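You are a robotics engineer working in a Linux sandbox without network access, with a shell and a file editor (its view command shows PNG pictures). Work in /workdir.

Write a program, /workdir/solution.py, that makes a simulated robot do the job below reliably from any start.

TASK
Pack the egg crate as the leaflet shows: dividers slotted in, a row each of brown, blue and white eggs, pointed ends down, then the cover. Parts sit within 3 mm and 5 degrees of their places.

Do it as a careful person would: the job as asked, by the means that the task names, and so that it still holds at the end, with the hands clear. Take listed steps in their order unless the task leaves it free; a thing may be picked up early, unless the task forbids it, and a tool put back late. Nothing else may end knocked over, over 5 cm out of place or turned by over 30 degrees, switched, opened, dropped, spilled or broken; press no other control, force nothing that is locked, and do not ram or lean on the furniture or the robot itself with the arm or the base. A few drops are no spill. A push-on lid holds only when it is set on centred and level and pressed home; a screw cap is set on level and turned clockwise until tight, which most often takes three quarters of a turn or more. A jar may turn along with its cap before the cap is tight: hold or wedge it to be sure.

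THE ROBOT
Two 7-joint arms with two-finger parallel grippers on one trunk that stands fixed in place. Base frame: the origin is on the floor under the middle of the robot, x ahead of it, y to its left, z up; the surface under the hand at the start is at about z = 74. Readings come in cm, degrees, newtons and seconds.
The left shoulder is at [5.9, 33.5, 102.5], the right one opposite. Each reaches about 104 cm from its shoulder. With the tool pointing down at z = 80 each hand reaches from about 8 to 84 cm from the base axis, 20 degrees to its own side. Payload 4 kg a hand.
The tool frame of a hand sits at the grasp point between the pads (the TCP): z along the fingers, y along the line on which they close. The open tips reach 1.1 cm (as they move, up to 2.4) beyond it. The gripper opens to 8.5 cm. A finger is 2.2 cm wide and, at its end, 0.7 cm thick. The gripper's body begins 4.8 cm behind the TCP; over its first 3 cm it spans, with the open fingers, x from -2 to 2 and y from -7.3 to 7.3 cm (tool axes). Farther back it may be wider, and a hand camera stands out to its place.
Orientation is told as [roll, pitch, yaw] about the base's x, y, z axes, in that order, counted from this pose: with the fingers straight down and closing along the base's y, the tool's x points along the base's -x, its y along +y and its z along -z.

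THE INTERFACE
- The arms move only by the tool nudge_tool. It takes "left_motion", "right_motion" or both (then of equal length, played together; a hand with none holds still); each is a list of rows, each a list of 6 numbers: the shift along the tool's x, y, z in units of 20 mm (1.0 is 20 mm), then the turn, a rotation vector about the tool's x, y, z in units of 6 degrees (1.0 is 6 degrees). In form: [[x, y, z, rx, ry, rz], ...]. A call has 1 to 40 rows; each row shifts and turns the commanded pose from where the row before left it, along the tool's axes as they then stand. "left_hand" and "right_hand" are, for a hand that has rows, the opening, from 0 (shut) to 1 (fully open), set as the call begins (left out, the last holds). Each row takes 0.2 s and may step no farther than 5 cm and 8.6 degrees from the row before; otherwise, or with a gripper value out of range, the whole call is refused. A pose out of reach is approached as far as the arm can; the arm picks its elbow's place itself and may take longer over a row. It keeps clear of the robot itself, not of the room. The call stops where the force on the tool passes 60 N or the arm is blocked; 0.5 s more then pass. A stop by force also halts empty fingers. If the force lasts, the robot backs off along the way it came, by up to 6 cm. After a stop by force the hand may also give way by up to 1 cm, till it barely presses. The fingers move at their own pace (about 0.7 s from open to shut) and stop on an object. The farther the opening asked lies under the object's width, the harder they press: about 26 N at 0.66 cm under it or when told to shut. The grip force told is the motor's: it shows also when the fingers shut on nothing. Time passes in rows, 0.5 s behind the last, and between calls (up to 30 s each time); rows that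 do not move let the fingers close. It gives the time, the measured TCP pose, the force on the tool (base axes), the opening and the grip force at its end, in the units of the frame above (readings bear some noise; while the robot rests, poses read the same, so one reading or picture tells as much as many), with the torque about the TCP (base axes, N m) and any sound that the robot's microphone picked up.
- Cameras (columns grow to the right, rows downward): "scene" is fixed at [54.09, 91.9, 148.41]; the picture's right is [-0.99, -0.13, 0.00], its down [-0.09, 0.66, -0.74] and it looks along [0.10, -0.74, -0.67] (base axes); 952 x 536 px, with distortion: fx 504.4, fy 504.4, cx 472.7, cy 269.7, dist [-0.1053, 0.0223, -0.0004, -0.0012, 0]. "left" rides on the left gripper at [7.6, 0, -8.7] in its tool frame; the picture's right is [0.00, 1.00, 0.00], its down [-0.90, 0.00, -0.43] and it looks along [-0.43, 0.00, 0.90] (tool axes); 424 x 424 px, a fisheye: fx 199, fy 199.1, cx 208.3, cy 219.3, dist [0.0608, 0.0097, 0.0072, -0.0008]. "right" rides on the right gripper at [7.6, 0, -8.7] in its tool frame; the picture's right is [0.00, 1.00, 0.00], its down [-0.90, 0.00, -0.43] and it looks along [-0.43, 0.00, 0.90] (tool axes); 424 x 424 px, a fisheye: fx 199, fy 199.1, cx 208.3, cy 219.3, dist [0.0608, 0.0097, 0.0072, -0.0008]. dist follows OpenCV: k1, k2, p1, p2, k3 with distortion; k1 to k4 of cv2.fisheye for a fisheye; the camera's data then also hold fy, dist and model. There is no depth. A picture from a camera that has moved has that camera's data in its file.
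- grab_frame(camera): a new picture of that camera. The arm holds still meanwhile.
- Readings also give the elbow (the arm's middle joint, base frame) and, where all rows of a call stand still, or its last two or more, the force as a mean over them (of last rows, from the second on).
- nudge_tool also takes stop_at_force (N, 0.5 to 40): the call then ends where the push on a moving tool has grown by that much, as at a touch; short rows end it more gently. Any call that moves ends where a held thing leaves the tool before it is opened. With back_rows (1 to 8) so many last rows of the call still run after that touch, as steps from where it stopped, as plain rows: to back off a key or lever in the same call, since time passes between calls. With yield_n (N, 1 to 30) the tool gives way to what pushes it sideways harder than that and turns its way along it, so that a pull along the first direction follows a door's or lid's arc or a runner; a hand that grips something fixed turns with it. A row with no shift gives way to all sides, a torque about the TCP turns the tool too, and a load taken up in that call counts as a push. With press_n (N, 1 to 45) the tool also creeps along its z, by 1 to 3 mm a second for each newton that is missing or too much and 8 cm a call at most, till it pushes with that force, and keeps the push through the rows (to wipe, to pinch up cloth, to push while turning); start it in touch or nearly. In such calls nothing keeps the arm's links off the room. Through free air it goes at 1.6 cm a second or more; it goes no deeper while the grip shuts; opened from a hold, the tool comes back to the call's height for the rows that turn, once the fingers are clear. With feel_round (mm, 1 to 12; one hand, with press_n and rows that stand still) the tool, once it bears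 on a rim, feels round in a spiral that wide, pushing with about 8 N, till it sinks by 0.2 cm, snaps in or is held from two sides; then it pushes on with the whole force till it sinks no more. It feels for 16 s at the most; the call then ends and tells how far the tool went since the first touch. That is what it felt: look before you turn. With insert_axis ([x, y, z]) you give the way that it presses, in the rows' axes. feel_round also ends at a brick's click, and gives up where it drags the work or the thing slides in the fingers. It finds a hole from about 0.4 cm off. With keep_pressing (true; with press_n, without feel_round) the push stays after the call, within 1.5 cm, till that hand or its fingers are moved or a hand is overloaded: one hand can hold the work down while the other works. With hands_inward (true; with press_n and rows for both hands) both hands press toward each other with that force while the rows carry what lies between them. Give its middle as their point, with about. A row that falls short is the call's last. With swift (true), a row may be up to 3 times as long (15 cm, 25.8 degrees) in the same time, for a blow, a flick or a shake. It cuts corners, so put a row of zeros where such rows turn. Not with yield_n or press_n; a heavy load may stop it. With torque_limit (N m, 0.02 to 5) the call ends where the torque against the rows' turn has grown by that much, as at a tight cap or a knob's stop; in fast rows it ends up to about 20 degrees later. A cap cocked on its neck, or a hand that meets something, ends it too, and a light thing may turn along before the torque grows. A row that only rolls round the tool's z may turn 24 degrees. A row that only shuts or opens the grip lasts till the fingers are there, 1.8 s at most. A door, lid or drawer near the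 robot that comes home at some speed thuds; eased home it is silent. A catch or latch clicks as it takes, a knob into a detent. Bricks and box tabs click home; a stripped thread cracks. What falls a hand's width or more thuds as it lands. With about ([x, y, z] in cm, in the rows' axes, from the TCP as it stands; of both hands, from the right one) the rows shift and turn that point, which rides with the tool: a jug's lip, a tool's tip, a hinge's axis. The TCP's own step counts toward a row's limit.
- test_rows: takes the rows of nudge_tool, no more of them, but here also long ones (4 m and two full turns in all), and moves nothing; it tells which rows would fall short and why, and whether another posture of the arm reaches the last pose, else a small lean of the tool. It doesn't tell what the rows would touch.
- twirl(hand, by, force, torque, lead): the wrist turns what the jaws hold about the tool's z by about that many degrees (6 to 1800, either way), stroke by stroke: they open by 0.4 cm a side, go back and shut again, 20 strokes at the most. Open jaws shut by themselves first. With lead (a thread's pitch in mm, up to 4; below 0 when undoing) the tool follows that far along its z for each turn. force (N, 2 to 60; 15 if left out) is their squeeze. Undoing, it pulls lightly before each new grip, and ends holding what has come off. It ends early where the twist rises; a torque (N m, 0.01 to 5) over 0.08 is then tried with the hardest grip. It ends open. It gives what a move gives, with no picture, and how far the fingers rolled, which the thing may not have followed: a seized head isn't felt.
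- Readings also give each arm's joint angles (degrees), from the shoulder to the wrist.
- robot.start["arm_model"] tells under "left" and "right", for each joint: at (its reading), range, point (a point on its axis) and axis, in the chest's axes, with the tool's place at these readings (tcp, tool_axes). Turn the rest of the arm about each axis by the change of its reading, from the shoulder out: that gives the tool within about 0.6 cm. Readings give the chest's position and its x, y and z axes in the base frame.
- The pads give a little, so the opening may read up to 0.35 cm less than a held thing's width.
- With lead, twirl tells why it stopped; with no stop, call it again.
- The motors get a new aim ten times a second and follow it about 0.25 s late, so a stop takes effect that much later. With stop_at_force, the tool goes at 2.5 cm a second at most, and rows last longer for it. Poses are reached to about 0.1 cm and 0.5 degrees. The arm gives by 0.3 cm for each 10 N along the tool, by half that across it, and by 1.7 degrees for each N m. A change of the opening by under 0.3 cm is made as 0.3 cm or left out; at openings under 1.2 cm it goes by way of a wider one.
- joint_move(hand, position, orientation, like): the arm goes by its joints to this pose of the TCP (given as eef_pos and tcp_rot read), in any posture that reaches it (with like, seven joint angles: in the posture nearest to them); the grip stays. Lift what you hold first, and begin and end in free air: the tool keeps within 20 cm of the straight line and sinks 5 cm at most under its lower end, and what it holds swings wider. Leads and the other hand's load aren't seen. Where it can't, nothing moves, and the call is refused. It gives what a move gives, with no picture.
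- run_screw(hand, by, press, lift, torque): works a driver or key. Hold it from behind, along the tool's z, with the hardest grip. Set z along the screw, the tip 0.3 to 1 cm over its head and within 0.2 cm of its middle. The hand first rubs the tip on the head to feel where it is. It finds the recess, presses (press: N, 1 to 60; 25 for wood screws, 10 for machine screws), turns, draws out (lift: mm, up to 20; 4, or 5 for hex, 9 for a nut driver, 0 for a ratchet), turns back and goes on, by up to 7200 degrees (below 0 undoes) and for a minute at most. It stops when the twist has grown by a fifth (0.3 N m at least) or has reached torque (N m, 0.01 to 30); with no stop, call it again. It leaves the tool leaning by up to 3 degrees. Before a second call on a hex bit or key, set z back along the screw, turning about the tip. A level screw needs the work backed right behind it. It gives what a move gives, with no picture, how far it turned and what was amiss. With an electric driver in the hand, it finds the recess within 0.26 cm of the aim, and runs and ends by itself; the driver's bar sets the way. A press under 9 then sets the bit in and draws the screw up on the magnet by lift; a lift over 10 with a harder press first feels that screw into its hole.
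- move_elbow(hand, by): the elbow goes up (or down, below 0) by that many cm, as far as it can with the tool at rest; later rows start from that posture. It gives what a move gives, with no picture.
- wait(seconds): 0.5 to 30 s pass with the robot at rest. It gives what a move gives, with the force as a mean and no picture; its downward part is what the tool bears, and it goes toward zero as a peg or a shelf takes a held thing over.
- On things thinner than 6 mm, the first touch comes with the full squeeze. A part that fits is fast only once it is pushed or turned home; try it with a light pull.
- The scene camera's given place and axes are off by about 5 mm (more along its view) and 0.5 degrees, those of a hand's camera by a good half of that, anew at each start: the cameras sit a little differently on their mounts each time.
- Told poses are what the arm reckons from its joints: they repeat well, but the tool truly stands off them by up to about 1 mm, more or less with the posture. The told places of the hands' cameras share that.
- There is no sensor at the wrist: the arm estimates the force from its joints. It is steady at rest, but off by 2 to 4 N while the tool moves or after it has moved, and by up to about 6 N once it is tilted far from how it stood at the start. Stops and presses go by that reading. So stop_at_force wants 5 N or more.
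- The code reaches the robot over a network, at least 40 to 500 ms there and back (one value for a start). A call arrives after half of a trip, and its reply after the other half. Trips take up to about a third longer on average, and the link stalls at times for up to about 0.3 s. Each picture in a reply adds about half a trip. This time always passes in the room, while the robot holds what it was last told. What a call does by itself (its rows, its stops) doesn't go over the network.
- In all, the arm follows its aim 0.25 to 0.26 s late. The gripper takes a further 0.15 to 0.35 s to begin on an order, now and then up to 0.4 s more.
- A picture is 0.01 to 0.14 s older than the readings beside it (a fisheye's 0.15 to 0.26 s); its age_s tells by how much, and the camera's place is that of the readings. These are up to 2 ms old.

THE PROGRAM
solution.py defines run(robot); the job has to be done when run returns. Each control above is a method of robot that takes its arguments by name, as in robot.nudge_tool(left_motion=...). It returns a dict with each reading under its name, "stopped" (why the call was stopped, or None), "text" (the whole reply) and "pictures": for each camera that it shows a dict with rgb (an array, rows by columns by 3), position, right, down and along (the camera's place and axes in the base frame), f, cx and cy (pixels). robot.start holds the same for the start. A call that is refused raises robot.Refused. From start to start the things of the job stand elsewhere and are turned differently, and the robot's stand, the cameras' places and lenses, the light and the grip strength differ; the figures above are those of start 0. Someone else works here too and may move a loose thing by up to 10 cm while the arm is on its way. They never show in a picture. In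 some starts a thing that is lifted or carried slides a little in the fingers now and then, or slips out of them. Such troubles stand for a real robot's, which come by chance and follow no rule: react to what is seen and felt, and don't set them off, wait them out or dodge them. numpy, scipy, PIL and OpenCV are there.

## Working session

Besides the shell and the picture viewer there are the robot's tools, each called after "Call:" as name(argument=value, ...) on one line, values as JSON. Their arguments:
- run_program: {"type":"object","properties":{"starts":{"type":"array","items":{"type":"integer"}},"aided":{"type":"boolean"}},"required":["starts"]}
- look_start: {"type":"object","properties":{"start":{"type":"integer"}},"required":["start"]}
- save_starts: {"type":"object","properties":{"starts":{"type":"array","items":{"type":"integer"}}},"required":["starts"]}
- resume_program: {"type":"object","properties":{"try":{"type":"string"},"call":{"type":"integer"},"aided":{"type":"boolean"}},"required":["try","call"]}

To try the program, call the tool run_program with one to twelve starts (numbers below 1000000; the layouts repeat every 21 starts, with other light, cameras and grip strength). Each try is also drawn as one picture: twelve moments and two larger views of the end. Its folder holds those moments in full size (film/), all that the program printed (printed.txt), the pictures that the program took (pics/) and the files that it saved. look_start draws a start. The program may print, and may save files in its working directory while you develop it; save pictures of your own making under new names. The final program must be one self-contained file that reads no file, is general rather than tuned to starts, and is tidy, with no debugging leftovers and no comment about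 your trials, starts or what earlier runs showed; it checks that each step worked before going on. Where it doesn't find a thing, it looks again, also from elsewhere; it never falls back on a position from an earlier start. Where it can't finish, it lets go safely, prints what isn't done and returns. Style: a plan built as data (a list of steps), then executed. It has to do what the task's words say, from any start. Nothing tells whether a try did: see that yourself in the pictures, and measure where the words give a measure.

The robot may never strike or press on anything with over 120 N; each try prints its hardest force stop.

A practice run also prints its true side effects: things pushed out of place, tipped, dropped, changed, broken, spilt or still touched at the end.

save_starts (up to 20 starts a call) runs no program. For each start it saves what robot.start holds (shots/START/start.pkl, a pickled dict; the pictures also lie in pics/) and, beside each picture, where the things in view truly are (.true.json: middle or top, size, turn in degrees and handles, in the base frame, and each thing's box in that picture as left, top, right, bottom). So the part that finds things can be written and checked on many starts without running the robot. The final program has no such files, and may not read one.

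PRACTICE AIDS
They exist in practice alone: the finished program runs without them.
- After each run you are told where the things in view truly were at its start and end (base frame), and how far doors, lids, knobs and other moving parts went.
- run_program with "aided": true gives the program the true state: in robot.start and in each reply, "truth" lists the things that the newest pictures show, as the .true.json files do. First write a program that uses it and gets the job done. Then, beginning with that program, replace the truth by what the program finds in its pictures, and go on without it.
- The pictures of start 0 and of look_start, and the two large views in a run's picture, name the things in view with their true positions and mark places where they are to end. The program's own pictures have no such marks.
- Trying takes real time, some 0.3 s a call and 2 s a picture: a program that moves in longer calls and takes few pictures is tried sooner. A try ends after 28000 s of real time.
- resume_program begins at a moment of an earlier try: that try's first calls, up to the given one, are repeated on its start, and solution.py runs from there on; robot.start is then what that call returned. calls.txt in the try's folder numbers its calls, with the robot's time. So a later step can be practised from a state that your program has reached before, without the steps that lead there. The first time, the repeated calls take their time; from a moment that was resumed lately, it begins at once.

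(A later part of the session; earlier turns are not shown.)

```bash
cd /workdir && ls && ls runs | tail -20 && wc -l dev/*.py && cat dev/p1_vision.py
```

```text
dev
pics
runs
shots
solution.py
start0
003_start0
004_start0
005_start0
005_start11
005_start14
005_start16
005_start23
005_start3
006_start0
007_start0
008_start0
009_start1
009_start11
009_start14
009_start16
009_start2
009_start3
   34 dev/base.py
    7 dev/build.py
   29 dev/cal1.py
   41 dev/debug.py
   44 dev/dims.py
   25 dev/dims2.py
   42 dev/dims3.py
   22 dev/g1.py
   44 dev/geo.py
   12 dev/mont.py
   29 dev/orth.py
   42 dev/ov.py
  637 dev/p1_vision.py
   95 dev/p2_arm.py
  417 dev/p3_job.py
   41 dev/pal.py
    5 dev/replay.py
   26 dev/rp.py
    7 dev/t1.py
   20 dev/t2.py
   21 dev/t3.py
   23 dev/t4.py
   13 dev/t5.py
   24 dev/t6.py
   13 dev/t7.py
   16 dev/util.py
 1729 total
"""Pack the egg crate: long dividers, short dividers, three rows of eggs, cover.

Lengths are in cm and angles in degrees. Every part is described by a small
solid model, which is fitted to the pictures of the hand cameras.
"""
import functools
import itertools
from collections import namedtuple

import cv2
import numpy as np
from scipy.spatial.transform import Rotation

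UP = np.array([0.0, 0.0, 1.0])
TABLE_Z = 74.0


# ----------------------------------------------------------------- geometry

def turn(vector):
    """Rotation matrix of a rotation vector given in degrees."""
    return Rotation.from_rotvec(np.radians(vector)).as_matrix()


def turn_of(matrix):
    return np.degrees(Rotation.from_matrix(matrix).as_rotvec())


def unit(v):
    return v / (np.linalg.norm(v, axis=-1, keepdims=True) + 1e-12)


def wrap(angle, period=360.0):
    return (angle + period / 2) % period - period / 2


def heading(v):
    return np.degrees(np.arctan2(v[1], v[0]))


def angle_between(a, b):
    return np.degrees(np.arccos(np.clip(unit(a) @ unit(b), -1, 1)))


class Pose:
    """A place and an orientation; called with points, it carries them into its parent frame."""

    def __init__(self, p=(0, 0, 0), R=None):
        self.p = np.array(p, float)
        self.R = np.eye(3) if R is None else R

    def __call__(self, points):
        return np.asarray(points, float) @ self.R.T + self.p

    def __matmul__(self, other):
        R = self.R @ other.R
        return Pose(self(other.p), 1.5 * R - 0.5 * R @ R.T @ R)

    def inverse(self):
        return Pose(-self.R.T @ self.p, self.R.T)

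    def shifted(self, by):
        return Pose(self.p + by, self.R)

    def stepped(self, step):
        """Shifted and turned along and about its own axes."""
        return self @ Pose(step[:3], turn(step[3:6]))

    @property
    def yaw(self):
        return heading(self.R[:, 0])

    @property
    def tilt(self):
        return angle_between(self.R[:, 2], UP)


def flat_pose(p, yaw):
    return Pose(p, turn([0, 0, yaw]))


# ------------------------------------------------------------------- models

TABLE, PALE, PALE_SIDE, DARK, DARK_SIDE, RACK, RACK_SIDE, TRAY, TRAY_SIDE, \
    BOARD, BOARD_SIDE, HAND, HAND_SIDE, HOLE, BROWN, BLUE, WHITE, ANY_EGG = range(18)
EGG_COLOURS = {"brown": BROWN, "blue": BLUE, "white": WHITE}

# Usual colour of each surface once the table has been balanced to PALETTE[TABLE].
PALETTE = np.array([
    (102, 128, 106), (209, 185, 143), (107, 89, 61), (131, 95, 71), (67, 48, 35), (178, 149, 107),
    (84, 62, 35), (74, 58, 45), (50, 40, 30), (129, 104, 74), (75, 60, 38), (50, 50, 52),
    (40, 40, 42), (115, 92, 60), (160, 110, 73), (136, 169, 174), (209, 186, 176)], np.float32)


def tone(colour):
    """Hue and brightness of a colour, each in units of its usual spread on one surface."""
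    r, g, b = np.moveaxis(np.log(np.maximum(colour, 0) + 6), -1, 0)
    return np.stack([(r - g) / 0.07, (b - g) / 0.08, g / 0.27], -1)


def colour_step(a, b):
    """The direction in colour that best tells b from a, whatever their shading."""
    spread = 0.06 * (np.outer(a, a) + np.outer(b, b)) + 200 * np.eye(3)
    return unit(np.linalg.solve(spread, b - a))


STEPS = np.array([[colour_step(a, b) for b in PALETTE] for a in PALETTE])

PITCH = 5.6
FLOOR_Z = 1.6
RIM_Z = 3.4
HOLE_RADIUS = 1.48
DIVIDER_HEIGHT = 1.8
EGG_RADIUS, EGG_BLUNT, EGG_POINTED = 2.15, 2.5, 3.2
EGG_SEAT_Z = 3.8
TRAY_PITCH = 6.4
RACK_PITCH = 3.4
RACK_SEAT_Z = 1.7
LEDGE_Z = 2.2


def grid(pitch):
    return [((i - 1.5) * pitch, (j - 1) * pitch) for j in range(3) for i in range(4)]


def mirrored(boxes, axes):
    """Boxes (surface, x range, y range, z range) together with their mirror images."""
    for axis in axes:
        boxes = boxes + [b[:axis + 1] + ((-b[axis + 1][1], -b[axis + 1][0]),) + b[axis + 2:]
                         for b in boxes if b[axis + 1][0] != -b[axis + 1][1]]
    return boxes


def between_gaps(half_length, gaps, width):
    ends = [-half_length] + [g + s * width / 2 for g in gaps for s in (-1, 1)] + [half_length]
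    return list(zip(ends[::2], ends[1::2]))


class Boxes:
    """A solid made of boxes, possibly with round holes in an upper face."""

    def __init__(self, boxes, holes=(), spacing=0.45):
        self.surface = np.array([b[0] for b in boxes])
        self.low, self.high = np.array([b[1:] for b in boxes], float).transpose(2, 0, 1)
        self.holes = np.array(holes, float).reshape(-1, 3)
        self.bound = np.linalg.norm(np.maximum(-self.low, self.high), axis=1).max()
        points, tangents = [], []
        for low, high in zip(self.low, self.high):
            for axis, sides in itertools.product(range(3), itertools.product((0, 1), repeat=2)):
                count = max(1, int(round((high[axis] - low[axis]) / spacing)))
                share = np.insert(np.tile(sides, (count, 1)).astype(float), axis,
                                  (np.arange(count) + 0.5) / count, axis=1)
                points.append(low + share * (high - low))
                tangents.append(np.tile(np.eye(3)[axis], (count, 1)))
        points, tangents = np.vstack(points), np.vstack(tangents)
        around = np.array(list(itertools.product((-0.004, 0.004), repeat=3)))
        probes = (points[:, None] + around)[:, :, None]
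        filled = ((probes > self.low) & (probes < self.high)).all(3).any(2).sum(1)
        self.points, self.tangents = points[filled == 2], tangents[filled == 2]

    def cast(self, origin, rays):
        """Distance and surface of the first hit of each ray."""
        inverse = 1 / np.where(abs(rays) < 1e-9, 1e-9, rays)[:, None]
        origin = np.reshape(origin, (-1, 1, 3))
        a, b = (self.low - origin) * inverse, (self.high - origin) * inverse
        enter = np.minimum(a, b)
        near = enter.max(2)
        near[(near > np.maximum(a, b).min(2)) | (near < 0)] = np.inf
        index, box = np.arange(len(rays)), near.argmin(1)
        return near[index, box], self.surface[box] + (enter[index, box].argmax(1) != 2)

    def distance(self, points):
        beyond = np.maximum(self.low - points[:, None], points[:, None] - self.high)
        return (np.linalg.norm(np.maximum(beyond, 0), axis=2) + np.minimum(beyond.max(2), 0)).min(1)

    def outline(self, eye):
        """Edge points, their tangents and the surface inside each (-1: to be found by casting)."""
        a = np.linspace(0, 2 * np.pi, 20, endpoint=False)
        spokes = np.stack([np.cos(a), np.sin(a), 0 * a], 1)
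        rims = (self.holes[:, None] + HOLE_RADIUS * spokes).reshape(-1, 3)
        along = np.tile(np.cross(UP, spokes), (len(self.holes), 1))
        return (np.vstack([self.points, rims]), np.vstack([self.tangents, along]),
                np.r_[np.full(len(self.points), -1), np.full(len(rims), HOLE)])


class Ovoid:
    """An egg with its widest ring at the origin and its blunt end up."""

    def __init__(self, surface):
        self.surface, self.bound = surface, EGG_POINTED
        latitude, longitude = np.meshgrid(np.radians(np.arange(-87.5, 90, 5)),
                                          np.radians(np.arange(0, 360, 6)))
        ball = np.stack([np.cos(latitude) * np.cos(longitude), np.cos(latitude) * np.sin(longitude),
                         np.sin(latitude)], -1).reshape(-1, 3)
        radii = np.where(ball[:, 2:] > 0, self.radii(1), self.radii(-1))
        self.points, self.normals = ball * radii, unit(ball / radii)

    @staticmethod
    def radii(side):
        return np.array([EGG_RADIUS, EGG_RADIUS, EGG_BLUNT if side > 0 else EGG_POINTED])

    def cast(self, origin, rays):
        best = np.full(len(rays), np.inf)
        for side in (1, -1):
            o, d = origin / self.radii(side), rays / self.radii(side)
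            a, b, c = (d * d).sum(-1), (o * d).sum(-1), (o * o).sum(-1) - 1
            near = (-b - np.sqrt(np.maximum(b * b - a * c, 0))) / a
            hit = (b * b > a * c) & (near > 0) & (side * (o[..., 2] + near * d[:, 2]) >= 0)
            best = np.where(hit, np.minimum(best, near), best)
        return best, np.full(len(rays), self.surface)

    def distance(self, points):
        radii = np.where(points[:, 2:] > 0, self.radii(1), self.radii(-1))
        return (np.linalg.norm(points / radii, axis=1) - 1) * EGG_RADIUS

    def outline(self, eye):
        sight = unit(-eye)
        u = unit(np.cross(sight, [0.8, 0.6, 0.1]))
        a = np.linspace(0, 2 * np.pi, 64, endpoint=False)[:, None]
        spokes = np.cos(a) * u + np.sin(a) * np.cross(sight, u)
        rays = self.points - eye
        index = ((rays / (rays @ sight)[:, None]) @ spokes.T).argmax(0)
        tangents = unit(np.cross(self.normals[index], rays[index]))
        return self.points[index], tangents, np.full(len(index), self.surface)


def crate_shape(inner=(11.2, 8.4), slot=0.6, deep=0.52, wall=0.9, outer=(12.85, 10.05),
                ledge=LEDGE_Z, rim=RIM_Z):
    x, y = inner
    height = (FLOOR_Z, rim)
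    boxes = [(PALE, (-outer[0], outer[0]), (-outer[1], outer[1]), (0, FLOOR_Z)),
             (PALE, (x + deep, x + wall), (-y - wall, y + wall), height),
             (PALE, (-x - deep, x + deep), (y + deep, y + wall), height),
             (PALE, (x + wall, outer[0]), (-outer[1], outer[1]), (FLOOR_Z, ledge)),
             (PALE, (-x - wall, x + wall), (y + wall, outer[1]), (FLOOR_Z, ledge))]
    boxes += [(PALE, (x, x + deep), span, height)
              for span in between_gaps(y + deep, (-PITCH / 2, PITCH / 2), slot)[1:]]
    boxes += [(PALE, span, (y, y + deep), height)
              for span in between_gaps(x, (-PITCH, 0, PITCH), slot)[2:]]
    return Boxes(mirrored(boxes, (0, 1)), [xy + (FLOOR_Z,) for xy in grid(PITCH)])


def divider_shape(half_length, notches, side, notch=0.6, half=0.2):
    """A divider about its middle; side is +1 with the notches above and -1 with them below."""
    edge = side * DIVIDER_HEIGHT / 2
    boxes = [(DARK, (-half_length, half_length), (-half, half), tuple(sorted((0, -edge))))]
    boxes += [(DARK, span, (-half, half), tuple(sorted((0, edge))))
              for span in between_gaps(half_length, notches, notch)]
    return Boxes(boxes, spacing=0.3)


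def rack_seats(count):
    return [(i - (count - 1) / 2) * RACK_PITCH for i in range(count)]


def rack_shape(count, post=(6.25, 7.5), margin=1.55, base=0.7, top=1.6, slot=0.66):
    half = rack_seats(count)[-1] + margin
    boxes = [(BOARD, (-post[1], post[1]), (-half, half), (0, base))]
    boxes += [(RACK, post, span, (base, top)) for span in between_gaps(half, rack_seats(count), slot)]
    return Boxes(mirrored(boxes, (0,)))


def tray_shape(half=(12.8, 9.6), top=1.6):
    return Boxes([(TRAY, (-half[0], half[0]), (-half[1], half[1]), (0, top))], spacing=0.8)


def cover_shape(outer=(12.85, 10.05), wall=0.6, skirt=4.6, top=5.05, slat=(1.7, 3.9), edge=7.85,
                batten=(3.45, 5.0), batten_y=3.9, batten_z=5.85, bar=(5.55, 0.85), bar_z=(6.3, 7.5)):
    x, y = outer
    boxes = [(PALE, (x - wall, x), (-y, y), (0, skirt)),
             (PALE, (wall - x, x - wall), (y - wall, y), (0, skirt)),
             (PALE, (-x, x), slat, (skirt, top)),
             (PALE, (-x, x), (edge, y), (skirt, top)),
             (DARK, batten, (-batten_y, batten_y), (top, batten_z)),
             (DARK, batten, (-0.6, 0.6), (batten_z, bar_z[0])),
             (DARK, (-bar[0], bar[0]), (-bar[1], bar[1]), bar_z)]
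    return Boxes(mirrored(boxes, (0, 1)))


def tip_reach(opening):
    """How far the fingertips reach beyond the TCP."""
    return np.sqrt(5.715 ** 2 - (opening / 2 - 0.7) ** 2) - 3.37


def pad_shape(opening):
    tip, y = tip_reach(opening) - 0.09, opening / 2
    return Boxes(mirrored([(HAND, (-1.0, 1.0), (y, y + 0.7), (tip - 3.4, tip))], (1,)), spacing=0.15)


def hand_shape(opening, spacing=50.0):
    """Fingers, palm and camera."""
    tip, y = tip_reach(opening), opening / 2
    return Boxes(mirrored([(HAND, (-1.1, 1.1), (y, y + 0.7), (tip - 3.7, tip)),
                           (HAND, (-1.0, 1.0), (y + 0.3, y + 1.25), (tip - 4, tip - 0.9)),
                           (HAND, (-1.5, 1.6), (y - 0.1, y + 3.5), (-8, tip - 3.1)),
                           (HAND, (-2.0, 2.1), (max(0.1, y - 1.4), 7.3), (-8, tip - 5.0)),
                           (HAND, (-2.0, 2.3), (-7.3, 7.3), (-12, -4.6)),
                           (HAND, (-6.0, -2.0), (-2.5, 2.5), (-13, -8)),
                           (HAND, (5.5, 10.0), (-2.5, 2.5), (-14, -9.9))], (1,)), spacing=spacing)


SHAPES = {
    "crate": crate_shape(),
    "long": divider_shape(11.65, (-PITCH, 0, PITCH), 1),
    "short": divider_shape(8.85, (-PITCH / 2, PITCH / 2), -1),
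    "long rack": rack_shape(2),
    "short rack": rack_shape(3),
    "tray": tray_shape(),
    "cover": cover_shape(),
    **{colour: Ovoid(surface) for colour, surface in EGG_COLOURS.items()},
}


class Thing:
    """A part or a holder; on is the thing or the arm that carries it, or None on the table."""

    def __init__(self, kind, pose, on=None, shape=None):
        self.kind, self.pose, self.on, self.shape = kind, pose, on, shape or SHAPES[kind]


def cast(things, origin, rays):
    """Distance and surface of the first hit of each ray; a miss counts as the table."""
    depth, surface = np.full(len(rays), np.inf), np.full(len(rays), TABLE)
    for thing in things:
        local = rays @ thing.pose.R
        start = np.broadcast_to(thing.pose.inverse()(origin), local.shape)
        near = np.flatnonzero((np.cross(start, local) ** 2).sum(1) < thing.shape.bound ** 2)
        if len(near):
            d, s = thing.shape.cast(start[near], local[near])
            closer = d < depth[near]
            depth[near[closer]], surface[near[closer]] = d[closer], s[closer]
    return depth, surface


# ----------------------------------------------------------------- pictures

CAMERA_ON_TOOL = (7.65, 0, -8.65)


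class Camera:
    """What has been learnt about a hand camera: errors of its mount and lens, and the table's look."""

    def __init__(self):
        self.error = np.zeros(9)
        self.table_z = TABLE_Z
        self.gain = None
        self.slack = 1.6


class View:
    """One picture of a hand camera, balanced on the colour of the table."""

    def __init__(self, picture, camera, tool, opening):
        self.picture, self.camera, self.tool = picture, camera, tool
        axes = np.array([picture["right"], picture["down"], picture["along"]]).T
        self.told = Pose(tool(CAMERA_ON_TOOL), Rotation.from_matrix(axes).as_matrix())
        self.set_error(camera.error)
        raw = cv2.GaussianBlur(picture["rgb"].astype(np.float32), (0, 0), 0.6)
        r, g, b = cv2.blur(raw, (5, 5))[::3, ::3].reshape(-1, 3).T
        table = (g > 1.13 * r) & (g > 1.05 * b) & (b > 0.85 * r) & (g > 12) & (g < 235)
        if table.sum() > 300 or camera.gain is None:
            chosen = table if table.sum() > 300 else g > 12
            camera.gain = PALETTE[TABLE] / np.median(np.c_[r, g, b][chosen], axis=0)
        self.image = raw * camera.gain.astype(np.float32)
        clipped = np.clip((raw - 232) / 15, 0, 1)
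        for c in (1, 0):
            lacking = np.maximum(1.08 * self.image[..., c + 1] - self.image[..., c], 0)
            self.image[..., c] += lacking * clipped[..., c]
        self.pads = Thing("pads", tool, shape=pad_shape(opening))
        self.hand = Thing("hand", tool, shape=hand_shape(opening))

    def set_error(self, error):
        picture = self.picture
        self.eye = self.told.stepped(error)
        self.focal = np.array([picture["f"], picture["fy"]]) * (1 + error[6] / 100)
        self.centre = np.array([picture["cx"], picture["cy"]]) + error[7:9]

    def stretch(self, angle):
        k, a = self.picture["dist"], angle * angle
        return 1 + a * (k[0] + a * (k[1] + a * (k[2] + a * k[3])))

    def project(self, points):
        q = (points - self.eye.p) @ self.eye.R
        radius = np.hypot(q[..., 0], q[..., 1]) + 1e-12
        angle = np.minimum(np.arctan2(radius, q[..., 2]), 1.6)
        return q[..., :2] * (angle * self.stretch(angle) / radius)[..., None] * self.focal + self.centre

    def rays(self, pixels):
        q = (pixels - self.centre) / self.focal
        angle = radius = np.linalg.norm(q, axis=-1, keepdims=True)
        for _ in range(8):
            angle = radius / self.stretch(angle)
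        return np.concatenate([unit(q) * np.sin(angle), np.cos(angle)], -1) @ self.eye.R.T

    def inside(self, pixels):
        size = np.array(self.image.shape[1::-1])
        return ((pixels > 4) & (pixels < size - 5)).all(-1) & (
            np.linalg.norm((pixels - self.centre) / self.focal, axis=-1) < 1.17)

    def colours(self, pixels):
        pixels = pixels.astype(np.float32)
        return cv2.remap(self.image, pixels[..., 0], pixels[..., 1], cv2.INTER_LINEAR,
                         borderMode=cv2.BORDER_REPLICATE)

    def likeness(self, points, surface):
        """How much the picture looks like a surface at rows of points, from 0 to 1."""
        pixels = self.project(points)
        choices = list(EGG_COLOURS.values()) if surface == ANY_EGG else [surface]
        apart = ((tone(self.colours(pixels))[..., None, :] - tone(PALETTE[choices])) ** 2).sum(-1)
        return np.where(self.inside(pixels), 1 / (1 + (apart.min(-1) / 4) ** 2), 0.3)

    def patch(self, group, scene):
        """The tones of the picture where a group of things should be in sight."""
        pixels = np.stack(np.meshgrid(*(np.arange(0.0, n, 4) for n in self.image.shape[1::-1])), -1)
        pixels = pixels[self.inside(pixels)]
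        rays = self.rays(pixels)
        depth = cast(group, self.eye.p, rays)[0]
        hit = np.flatnonzero(depth < np.inf)
        others = [t for t in scene if t not in group] + [self.hand]
        column, row = pixels[hit[depth[hit] < cast(others, self.eye.p, rays[hit])[0]]].astype(int).T
        return tone(self.image[row, column])

    def bare_share(self, group, scene):
        """The share of a group's area in the picture that shows the bare table instead."""
        apart = self.patch(group, scene)[:, :2] - tone(PALETTE[TABLE])[:2]
        return ((apart[:, 0] < 2.0) & (apart[:, 1] < 1.4)).mean() if len(apart) else 1.0

    def egg_colour(self, egg, scene):
        """The colour of an egg, or None if none is seen at its place."""
        tones = self.patch([egg], scene)
        if len(tones) < 6:
            return None
        apart = {name: np.linalg.norm((np.median(tones, axis=0) - tone(PALETTE[surface])) * (1, 1, 0.7))
                 for name, surface in EGG_COLOURS.items()}
        name = min(apart, key=apart.get)
        return name if apart[name] < 2.3 else None

    def edges(self, thing, scene, margin=1.8):
        """The clear edges of a thing: own points, directions across them and colour steps.

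        An egg's outline has no colour step, as the shade round it varies too much.
        """
        points, tangents, within = thing.shape.outline(thing.pose.inverse()(self.eye.p))
        world = thing.pose(points)
        pixels = self.project(world)
        keep = self.inside(pixels)
        points, tangents, within, world, pixels = (
            a[keep] for a in (points, tangents, within, world, pixels))
        along = unit(self.project(world + 0.01 * tangents @ thing.pose.R.T) - pixels)
        across = along[:, ::-1] * (-1, 1)
        offsets = np.array([-margin, -0.25, 0.25, margin])[:, None, None]
        rays = self.rays(pixels + offsets * across).reshape(-1, 3)
        solids = [t for t in scene if t is not thing] + [thing] * isinstance(thing.shape, Boxes)
        solids += [self.hand] * (thing is not self.pads)
        depth, surface = (a.reshape(4, -1) for a in cast(solids, self.eye.p, rays))
        distance = np.linalg.norm(world - self.eye.p, axis=1)
        seen = depth[1:3].min(0) > distance - 0.25
        if thing is not self.pads:
            seen &= ~np.isin(surface, (HAND, HAND_SIDE)).any(0)
        if isinstance(thing.shape, Ovoid):
            return points[seen], across[seen], np.zeros((seen.sum(), 3))
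        seen &= (within >= 0) | (depth[1:3].min(0) < distance + 0.25)
        seen &= (surface[0] == surface[1]) & (surface[2] == surface[3])
        seen &= (within != HOLE) | ((surface == PALE).all(0) & (depth.min(0) > distance - 0.8))
        before, after = np.where(within >= 0, within, surface[1]), surface[2]
        seen &= (before != after) & (np.minimum(before, after) != HAND)
        return points[seen], across[seen], STEPS[before, after][seen]

    def find_edges(self, world, across, steps, reach):
        """Where each edge lies in the picture, looking reach pixels to either side."""
        pixels = self.project(world)
        if not len(pixels):
            return pixels, np.zeros(0, bool)
        offsets = np.arange(-reach - 1.5, reach + 1.6, 0.5)
        line = pixels[:, None] + offsets[:, None] * across[:, None]
        aside = 0.8 * (across[:, ::-1] * (1, -1))[:, None]
        colours = (self.colours(line - aside) + self.colours(line) + self.colours(line + aside)) / 3
        change = (colours[:, 4:] - colours[:, :-4]) / 2
        slope = np.where(steps.any(1)[:, None], (change * steps[:, None]).sum(2),
                         0.6 * np.linalg.norm(change, axis=2))
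        offsets = offsets[2:-2]
        peak = (slope[:, 1:-1] >= slope[:, :-2]) & (slope[:, 1:-1] >= slope[:, 2:])
        merit = peak * slope[:, 1:-1] / (1 + (offsets[1:-1] / reach) ** 2)
        index, k = np.arange(len(pixels)), merit.argmax(1) + 1
        a, b, c = (slope[index, k + d] for d in (-1, 0, 1))
        found = offsets[k] + 0.25 * np.clip((a - c) / np.minimum(a - 2 * b + c, -1e-6), -2, 2)
        return pixels + found[:, None] * across, merit.max(1) > 2.5


def solve(residuals, so_far, prior, scale):
    """A robust least-squares step for unknowns that have come so far and have a prior spread."""
    step, stiffness = np.zeros(len(so_far)), np.diag(1 / np.square(prior))
    start = residuals(step)
    slopes = np.stack([(residuals(0.01 * e) - start) / 0.01 for e in np.eye(len(step))], 1)
    for _ in range(10):
        weighted = slopes.T / (1 + ((start + slopes @ step) / scale) ** 2)
        step = -np.linalg.solve(weighted @ slopes + stiffness, weighted @ start + stiffness @ so_far)
    return step, start + slopes @ step


class Fit:
    """How well a model agrees with the pictures: edges expected and the share of them found."""

    def __init__(self, expected, found):
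        self.expected, self.share = expected, found / max(expected, 1)

    def good(self, share, expected=15):
        return self.share >= share and self.expected >= expected


ON_TABLE = (0, 1, 5)


def fit(group, views, scene, free=ON_TABLE, reaches=(6, 3, 2), spread=3.0, pivot=(0, 0, 0)):
    """Move the things of the group as one, in the first one's free axes, onto their edges."""
    spread, so_far = np.broadcast_to(spread, len(free)), np.zeros(len(free))
    scene = [t for t in scene if t not in group] + list(group)

    def motion(step):
        full = np.zeros(6)
        full[list(free)] = step
        frame = group[0].pose @ Pose(pivot)
        return frame.stepped(full) @ frame.inverse()

    for reach in reaches:
        matches, expected = [], 0
        for view, thing in itertools.product(views, group):
            points, across, steps = view.edges(thing, scene)
            found, clear = view.find_edges(thing.pose(points), across, steps, reach)
            matches.append((view, thing.pose(points)[clear], across[clear], found[clear]))
            expected += len(points)

        def residuals(step):
            move = motion(step)
            return np.concatenate([((view.project(move(world)) - found) * across).sum(1)
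                                   for view, world, across, found in matches])

        step, left = solve(residuals, so_far, spread, reach / 4)
        so_far += step
        move = motion(step)
        for thing in group:
            thing.pose = move @ thing.pose
    return Fit(expected, (abs(left) < views[0].camera.slack).sum())


def probes(group, view):
    """Points in sight on each upper surface of a group, and on the table round it."""
    cell, centre = 0.25, group[0].pose.p
    span = np.arange(-group[0].shape.bound - 4, group[0].shape.bound + 4, cell)
    points = np.stack(np.meshgrid(span, span, [20.0]), -1).reshape(-1, 3) + centre
    depth, surface = cast(group, points, np.tile(-UP, (len(points), 1)))
    points[:, 2] = np.maximum(points[:, 2] - depth, view.camera.table_z)
    if group[0].kind == "crate":
        holes = group[0].pose(group[0].shape.holes)
        near = np.linalg.norm(points[:, None] - holes, axis=2).min(1) < HOLE_RADIUS
        surface[near & (surface == PALE)] = HOLE
    found = []
    for kind in np.unique(surface):
        mask = (surface == kind).reshape(len(span), -1).astype(np.uint8)
        inset = cv2.distanceTransform(mask, cv2.DIST_L2, 3).ravel() * cell
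        index = np.flatnonzero((inset >= min(0.7, inset.max() * 0.6)) & (inset < 2.0))
        chosen = points[np.random.default_rng(0).permutation(index)[:150]]
        sight = chosen - view.eye.p
        clear = cast(group, view.eye.p, unit(sight))[0] > np.linalg.norm(sight, axis=1) - 0.3
        if clear.sum() > 5:
            found.append((kind, chosen[clear][:80]))
    return found


def search(group, view, radius, turns, any_egg=False, count=3):
    """The likeliest places of a group on the table, as scores and motions from where it is now."""
    cell, centre = 0.5, group[0].pose.p
    marks = probes(group, view)
    inner = int(radius / cell)
    rim = int(max(np.linalg.norm((p - centre)[:, :2], axis=1).max() for _, p in marks) / cell) + 2
    span = np.arange(-inner - rim, inner + rim + 1) * cell
    plane = np.stack(np.meshgrid(span, span, [0.0], indexing="ij"), -1)[:, :, 0] + centre * (1, 1, 0)
    scores = np.zeros((len(turns), 2 * inner + 1, 2 * inner + 1))
    for surface, points in marks:
        surface = ANY_EGG if any_egg and surface in EGG_COLOURS.values() else surface
        heights = np.round(points[:, 2] * 2) / 2
        maps = {z: view.likeness(plane + z * UP, surface) for z in set(heights)}
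        for score, angle in zip(scores, turns):
            cells = np.round((points - centre) @ turn(angle * UP).T / cell).astype(int) + rim
            for (i, j, _), z in zip(cells, heights):
                score += maps[z][i:i + len(score), j:j + len(score)] / (len(points) * len(marks))
    places = []
    for _ in range(count):
        k, i, j = np.unravel_index(scores.argmax(), scores.shape)
        shift = np.array([i - inner, j - inner, 0]) * cell
        places.append((scores[k, i, j], flat_pose(centre + shift, turns[k]) @ Pose(-centre)))
        scores[max(k - 2, 0):k + 3, max(i - 3, 0):i + 4, max(j - 3, 0):j + 4] = 0
    return places


def calibrate(camera, views, crate):
    """Learn a camera's errors and the table's height from views of the pads and the empty crate.

    The unknowns are the mount (6), the lens (3), the crate (4), the size of its holes, the
    pads (3) and the arm's own small error in each view (3 each).
    """
    prior = np.array([1, 1, 1, 2, 2, 2, 0.7, 4, 4, 3, 3, 0.1, 3, 0.2] + [0.03] * 3 * (1 + len(views)))
    state, start = np.zeros(len(prior)), Pose([*crate.pose.p[:2], TABLE_Z], crate.pose.R)

    def apply(state):
        camera.error = state[:9]
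        crate.pose = start.stepped(np.insert(state[9:13], 3, (0, 0)))
        for view in views:
            view.set_error(camera.error)
            view.pads.pose = view.tool @ Pose(state[14:17])

    def match(view, thing, reach):
        points, across, steps = view.edges(thing, [])
        found, clear = view.find_edges(thing.pose(points), across, steps, reach)
        spokes = np.zeros_like(points)
        if thing is crate:
            spokes = points[:, None] - crate.shape.holes
            spokes = spokes[np.arange(len(points)), np.linalg.norm(spokes, axis=2).argmin(1)]
            clear &= abs(np.linalg.norm(spokes, axis=1) - HOLE_RADIUS) < 1e-6
        return view, thing, points[clear], spokes[clear], across[clear], found[clear]

    def residuals(step):
        apply(state + step)
        swell, shifts = (state + step)[13], (state + step)[17:].reshape(-1, 3)
        misses = []
        for view, thing, points, spokes, across, found in matches:
            world = thing.pose(points + swell * spokes) + shifts[views.index(view)] * (thing is crate)
            misses.append(((view.project(world) - found) * across).sum(1))
        return np.concatenate(misses)

    apply(state)
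    for stage, reach in enumerate((8, 6, 4, 5, 3, 2, 2)):
        matches = [match(view, crate, reach) for view in views]
        matches += [match(view, view.pads, reach) for view in views if stage >= 3]
        state = state + solve(residuals, state, prior, reach / 5)[0]
        apply(state)
    camera.table_z, camera.slack = crate.pose.p[2], 0.9
```

```bash
cd /workdir && cat dev/p2_arm.py dev/debug.py dev/build.py
```

```text
# --------------------------------------------------------------------- arms

FULL_OPENING = 8.5
ARM_LENGTH = 73.3
WRIST_TO_TCP = 31.0
STILL = [[0.0] * 6]


class Mishap(Exception):
    """Something went otherwise than planned; the step is taken up again from what can be seen."""


def leaning(azimuth, tilt):
    """Tool axes with the fingers leaning from straight down toward an azimuth, camera on top."""
    return turn([0, 0, azimuth]) @ turn([0, -tilt, 0]) @ np.diag([1.0, -1.0, -1.0])


def rows_between(start, goal, step):
    """Rows of nudge_tool that lead straight from one pose to another."""
    spin = turn_of(start.R.T @ goal.R)
    count = int(max(np.linalg.norm(goal.p - start.p) / step, np.linalg.norm(spin) / 7.5)) + 1
    shift = (goal.p - start.p) / count
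    return [[*(shift @ start.R @ turn(spin * i / count) / 2).tolist(), *(spin / count / 6).tolist()]
            for i in range(count)]


class Arm:
    """One arm with its hand camera. aim is the pose last ordered and pose the one measured."""

    def __init__(self, robot, side):
        self.robot, self.side, self.camera = robot, side, Camera()
        start = robot.start
        self.shoulder = np.add(start["chest position"],
                               np.dot(start["arm_model"][side]["point"][1], start["chest axes"]))
        self.read(start)
        self.aim = self.pose
        self.held = self.held_pose = None

    def read(self, reply):
        angles = Rotation.from_euler("xyz", reply[self.side + "_tcp_rot"], degrees=True)
        self.pose = Pose(reply[self.side + "_eef_pos"], angles.as_matrix() @ np.diag([-1.0, 1, -1]))
        self.opening = reply[self.side + "_opening"]
        self.squeeze = reply[self.side + "_gripper_force"]
        self.force = np.array(reply[self.side + "_ft_force"])

    def spare_reach(self, pose):
        return ARM_LENGTH - np.linalg.norm(pose([0, 0, -WRIST_TO_TCP]) - self.shoulder)

    def is_at(self, goal, shift, angle):
        return (abs(goal.p - self.pose.p).max() <= shift
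                and abs(turn_of(goal.R @ self.pose.R.T)).max() <= angle)

    def play(self, rows, opening=None, **options):
        """Run rows and tell whether they were stopped."""
        if opening is not None:
            options[self.side + "_hand"] = float(np.clip(opening / FULL_OPENING, 0, 1))
        for first in range(0, len(rows), 40):
            reply = self.robot.nudge_tool(**{self.side + "_motion": rows[first:first + 40]}, **options)
            self.read(reply)
            if reply["stopped"]:
                self.aim = self.pose
                return True
        return False

    def move(self, *goals, step=3.5, opening=None, **options):
        """Go through poses, come to rest and tell whether something stopped the way."""
        rows = []
        for goal in goals:
            rows += rows_between(self.aim, goal, step)
            self.aim = goal
        return self.play(rows + 2 * STILL, opening, **options)

    def steer(self, *goals, exact=False, **options):
        """Go through free air, and correct the last pose by what is measured."""
        tolerance = (0.075, 0.32) if exact else (0.25, 0.8)
        for _ in range(3):
            if self.move(*goals, **options):
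                raise Mishap("the %s arm was stopped on its way" % self.side)
            goals = goals[-1:]
            if self.is_at(goals[0], *tolerance):
                return
            self.aim = self.pose
        if not self.is_at(goals[0], 0.25, 0.8):
            raise Mishap("the %s arm does not get there" % self.side)

    def set_opening(self, opening):
        self.play(5 * STILL, opening)

    def look(self):
        picture = self.robot.grab_frame(camera=self.side)["pictures"][self.side]
        if self.held:
            self.held.pose = self.pose @ self.held_pose
        return View(picture, self.camera, self.pose, self.opening)


# DEBUG harness
import pickle, time, traceback, sys
np.set_printoptions(suppress=True, linewidth=220, precision=2)
Pose.__repr__ = lambda s: "<%.2f %.2f %.2f y%.1f t%.1f>" % (*s.p, s.yaw, s.tilt)
_LOG = []
_OUT = [None]
def note(*a):
    print(*a, file=_OUT[0] or sys.stdout, flush=True)
class _Recorder:
    def __init__(s, robot):
        s._r = robot; s.start = robot.start; s.Refused = robot.Refused; s.calls = []; s.n = 0
    def __getattr__(s, name):
        f = getattr(s._r, name)
        def call(**k):
            r = f(**k); s.calls.append((name, k, r))
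            if r.get("stopped"): note("   !! call %d t=%s stopped: %s" % (len(s.calls), r.get("t"), r["stopped"]))
            extra = [l for l in r.get("text", "").split("\n") if l and not l.startswith(("t:", "left_", "right_", "chest", "truth", "left joints", "right joints")) and name != "grab_frame"]
            if extra and not r.get("stopped"): note("   .. call %d" % len(s.calls), " | ".join(extra)[:300])
            if name == "grab_frame": note("  [picture %d %s call %d]" % (s.n, k["camera"], len(s.calls))); s.n += 1
            return r
        return call
_run = run
def run(robot):
    import builtins
    replay = getattr(robot, "is_replay", False) is True
    if not replay: _OUT[0] = open("notes.txt", "w")
    rec = _Recorder(robot)
    g = globals()
    g["print"] = lambda *a, **k: (builtins.print(*a, **k), None if "file" in k or replay else builtins.print("PRINT", *a, file=_OUT[0], flush=True))
    try:
        _run(rec)
    except Exception:
        note(traceback.format_exc()); raise
    finally:
        if not replay:
            for c in rec.calls:
                for p in c[2].get("pictures", {}).values():
                    p["rgb"] = cv2.imencode(".png", p["rgb"])[1]
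            pickle.dump((rec.start, rec.calls), open("calls.pkl", "wb"))
import sys,re
s=''.join(open('/workdir/dev/'+f).read() for f in('p1_vision.py','p2_arm.py','p3_job.py'))
if 'final' in sys.argv:
    s=''.join(l for l in s.splitlines(True) if '# DEBUG' not in l)
else: s+=open('/workdir/dev/debug.py').read()
open('/workdir/solution.py','w').write(s)
compile(s,'solution.py','exec');print(len(s.splitlines()),'lines')
```

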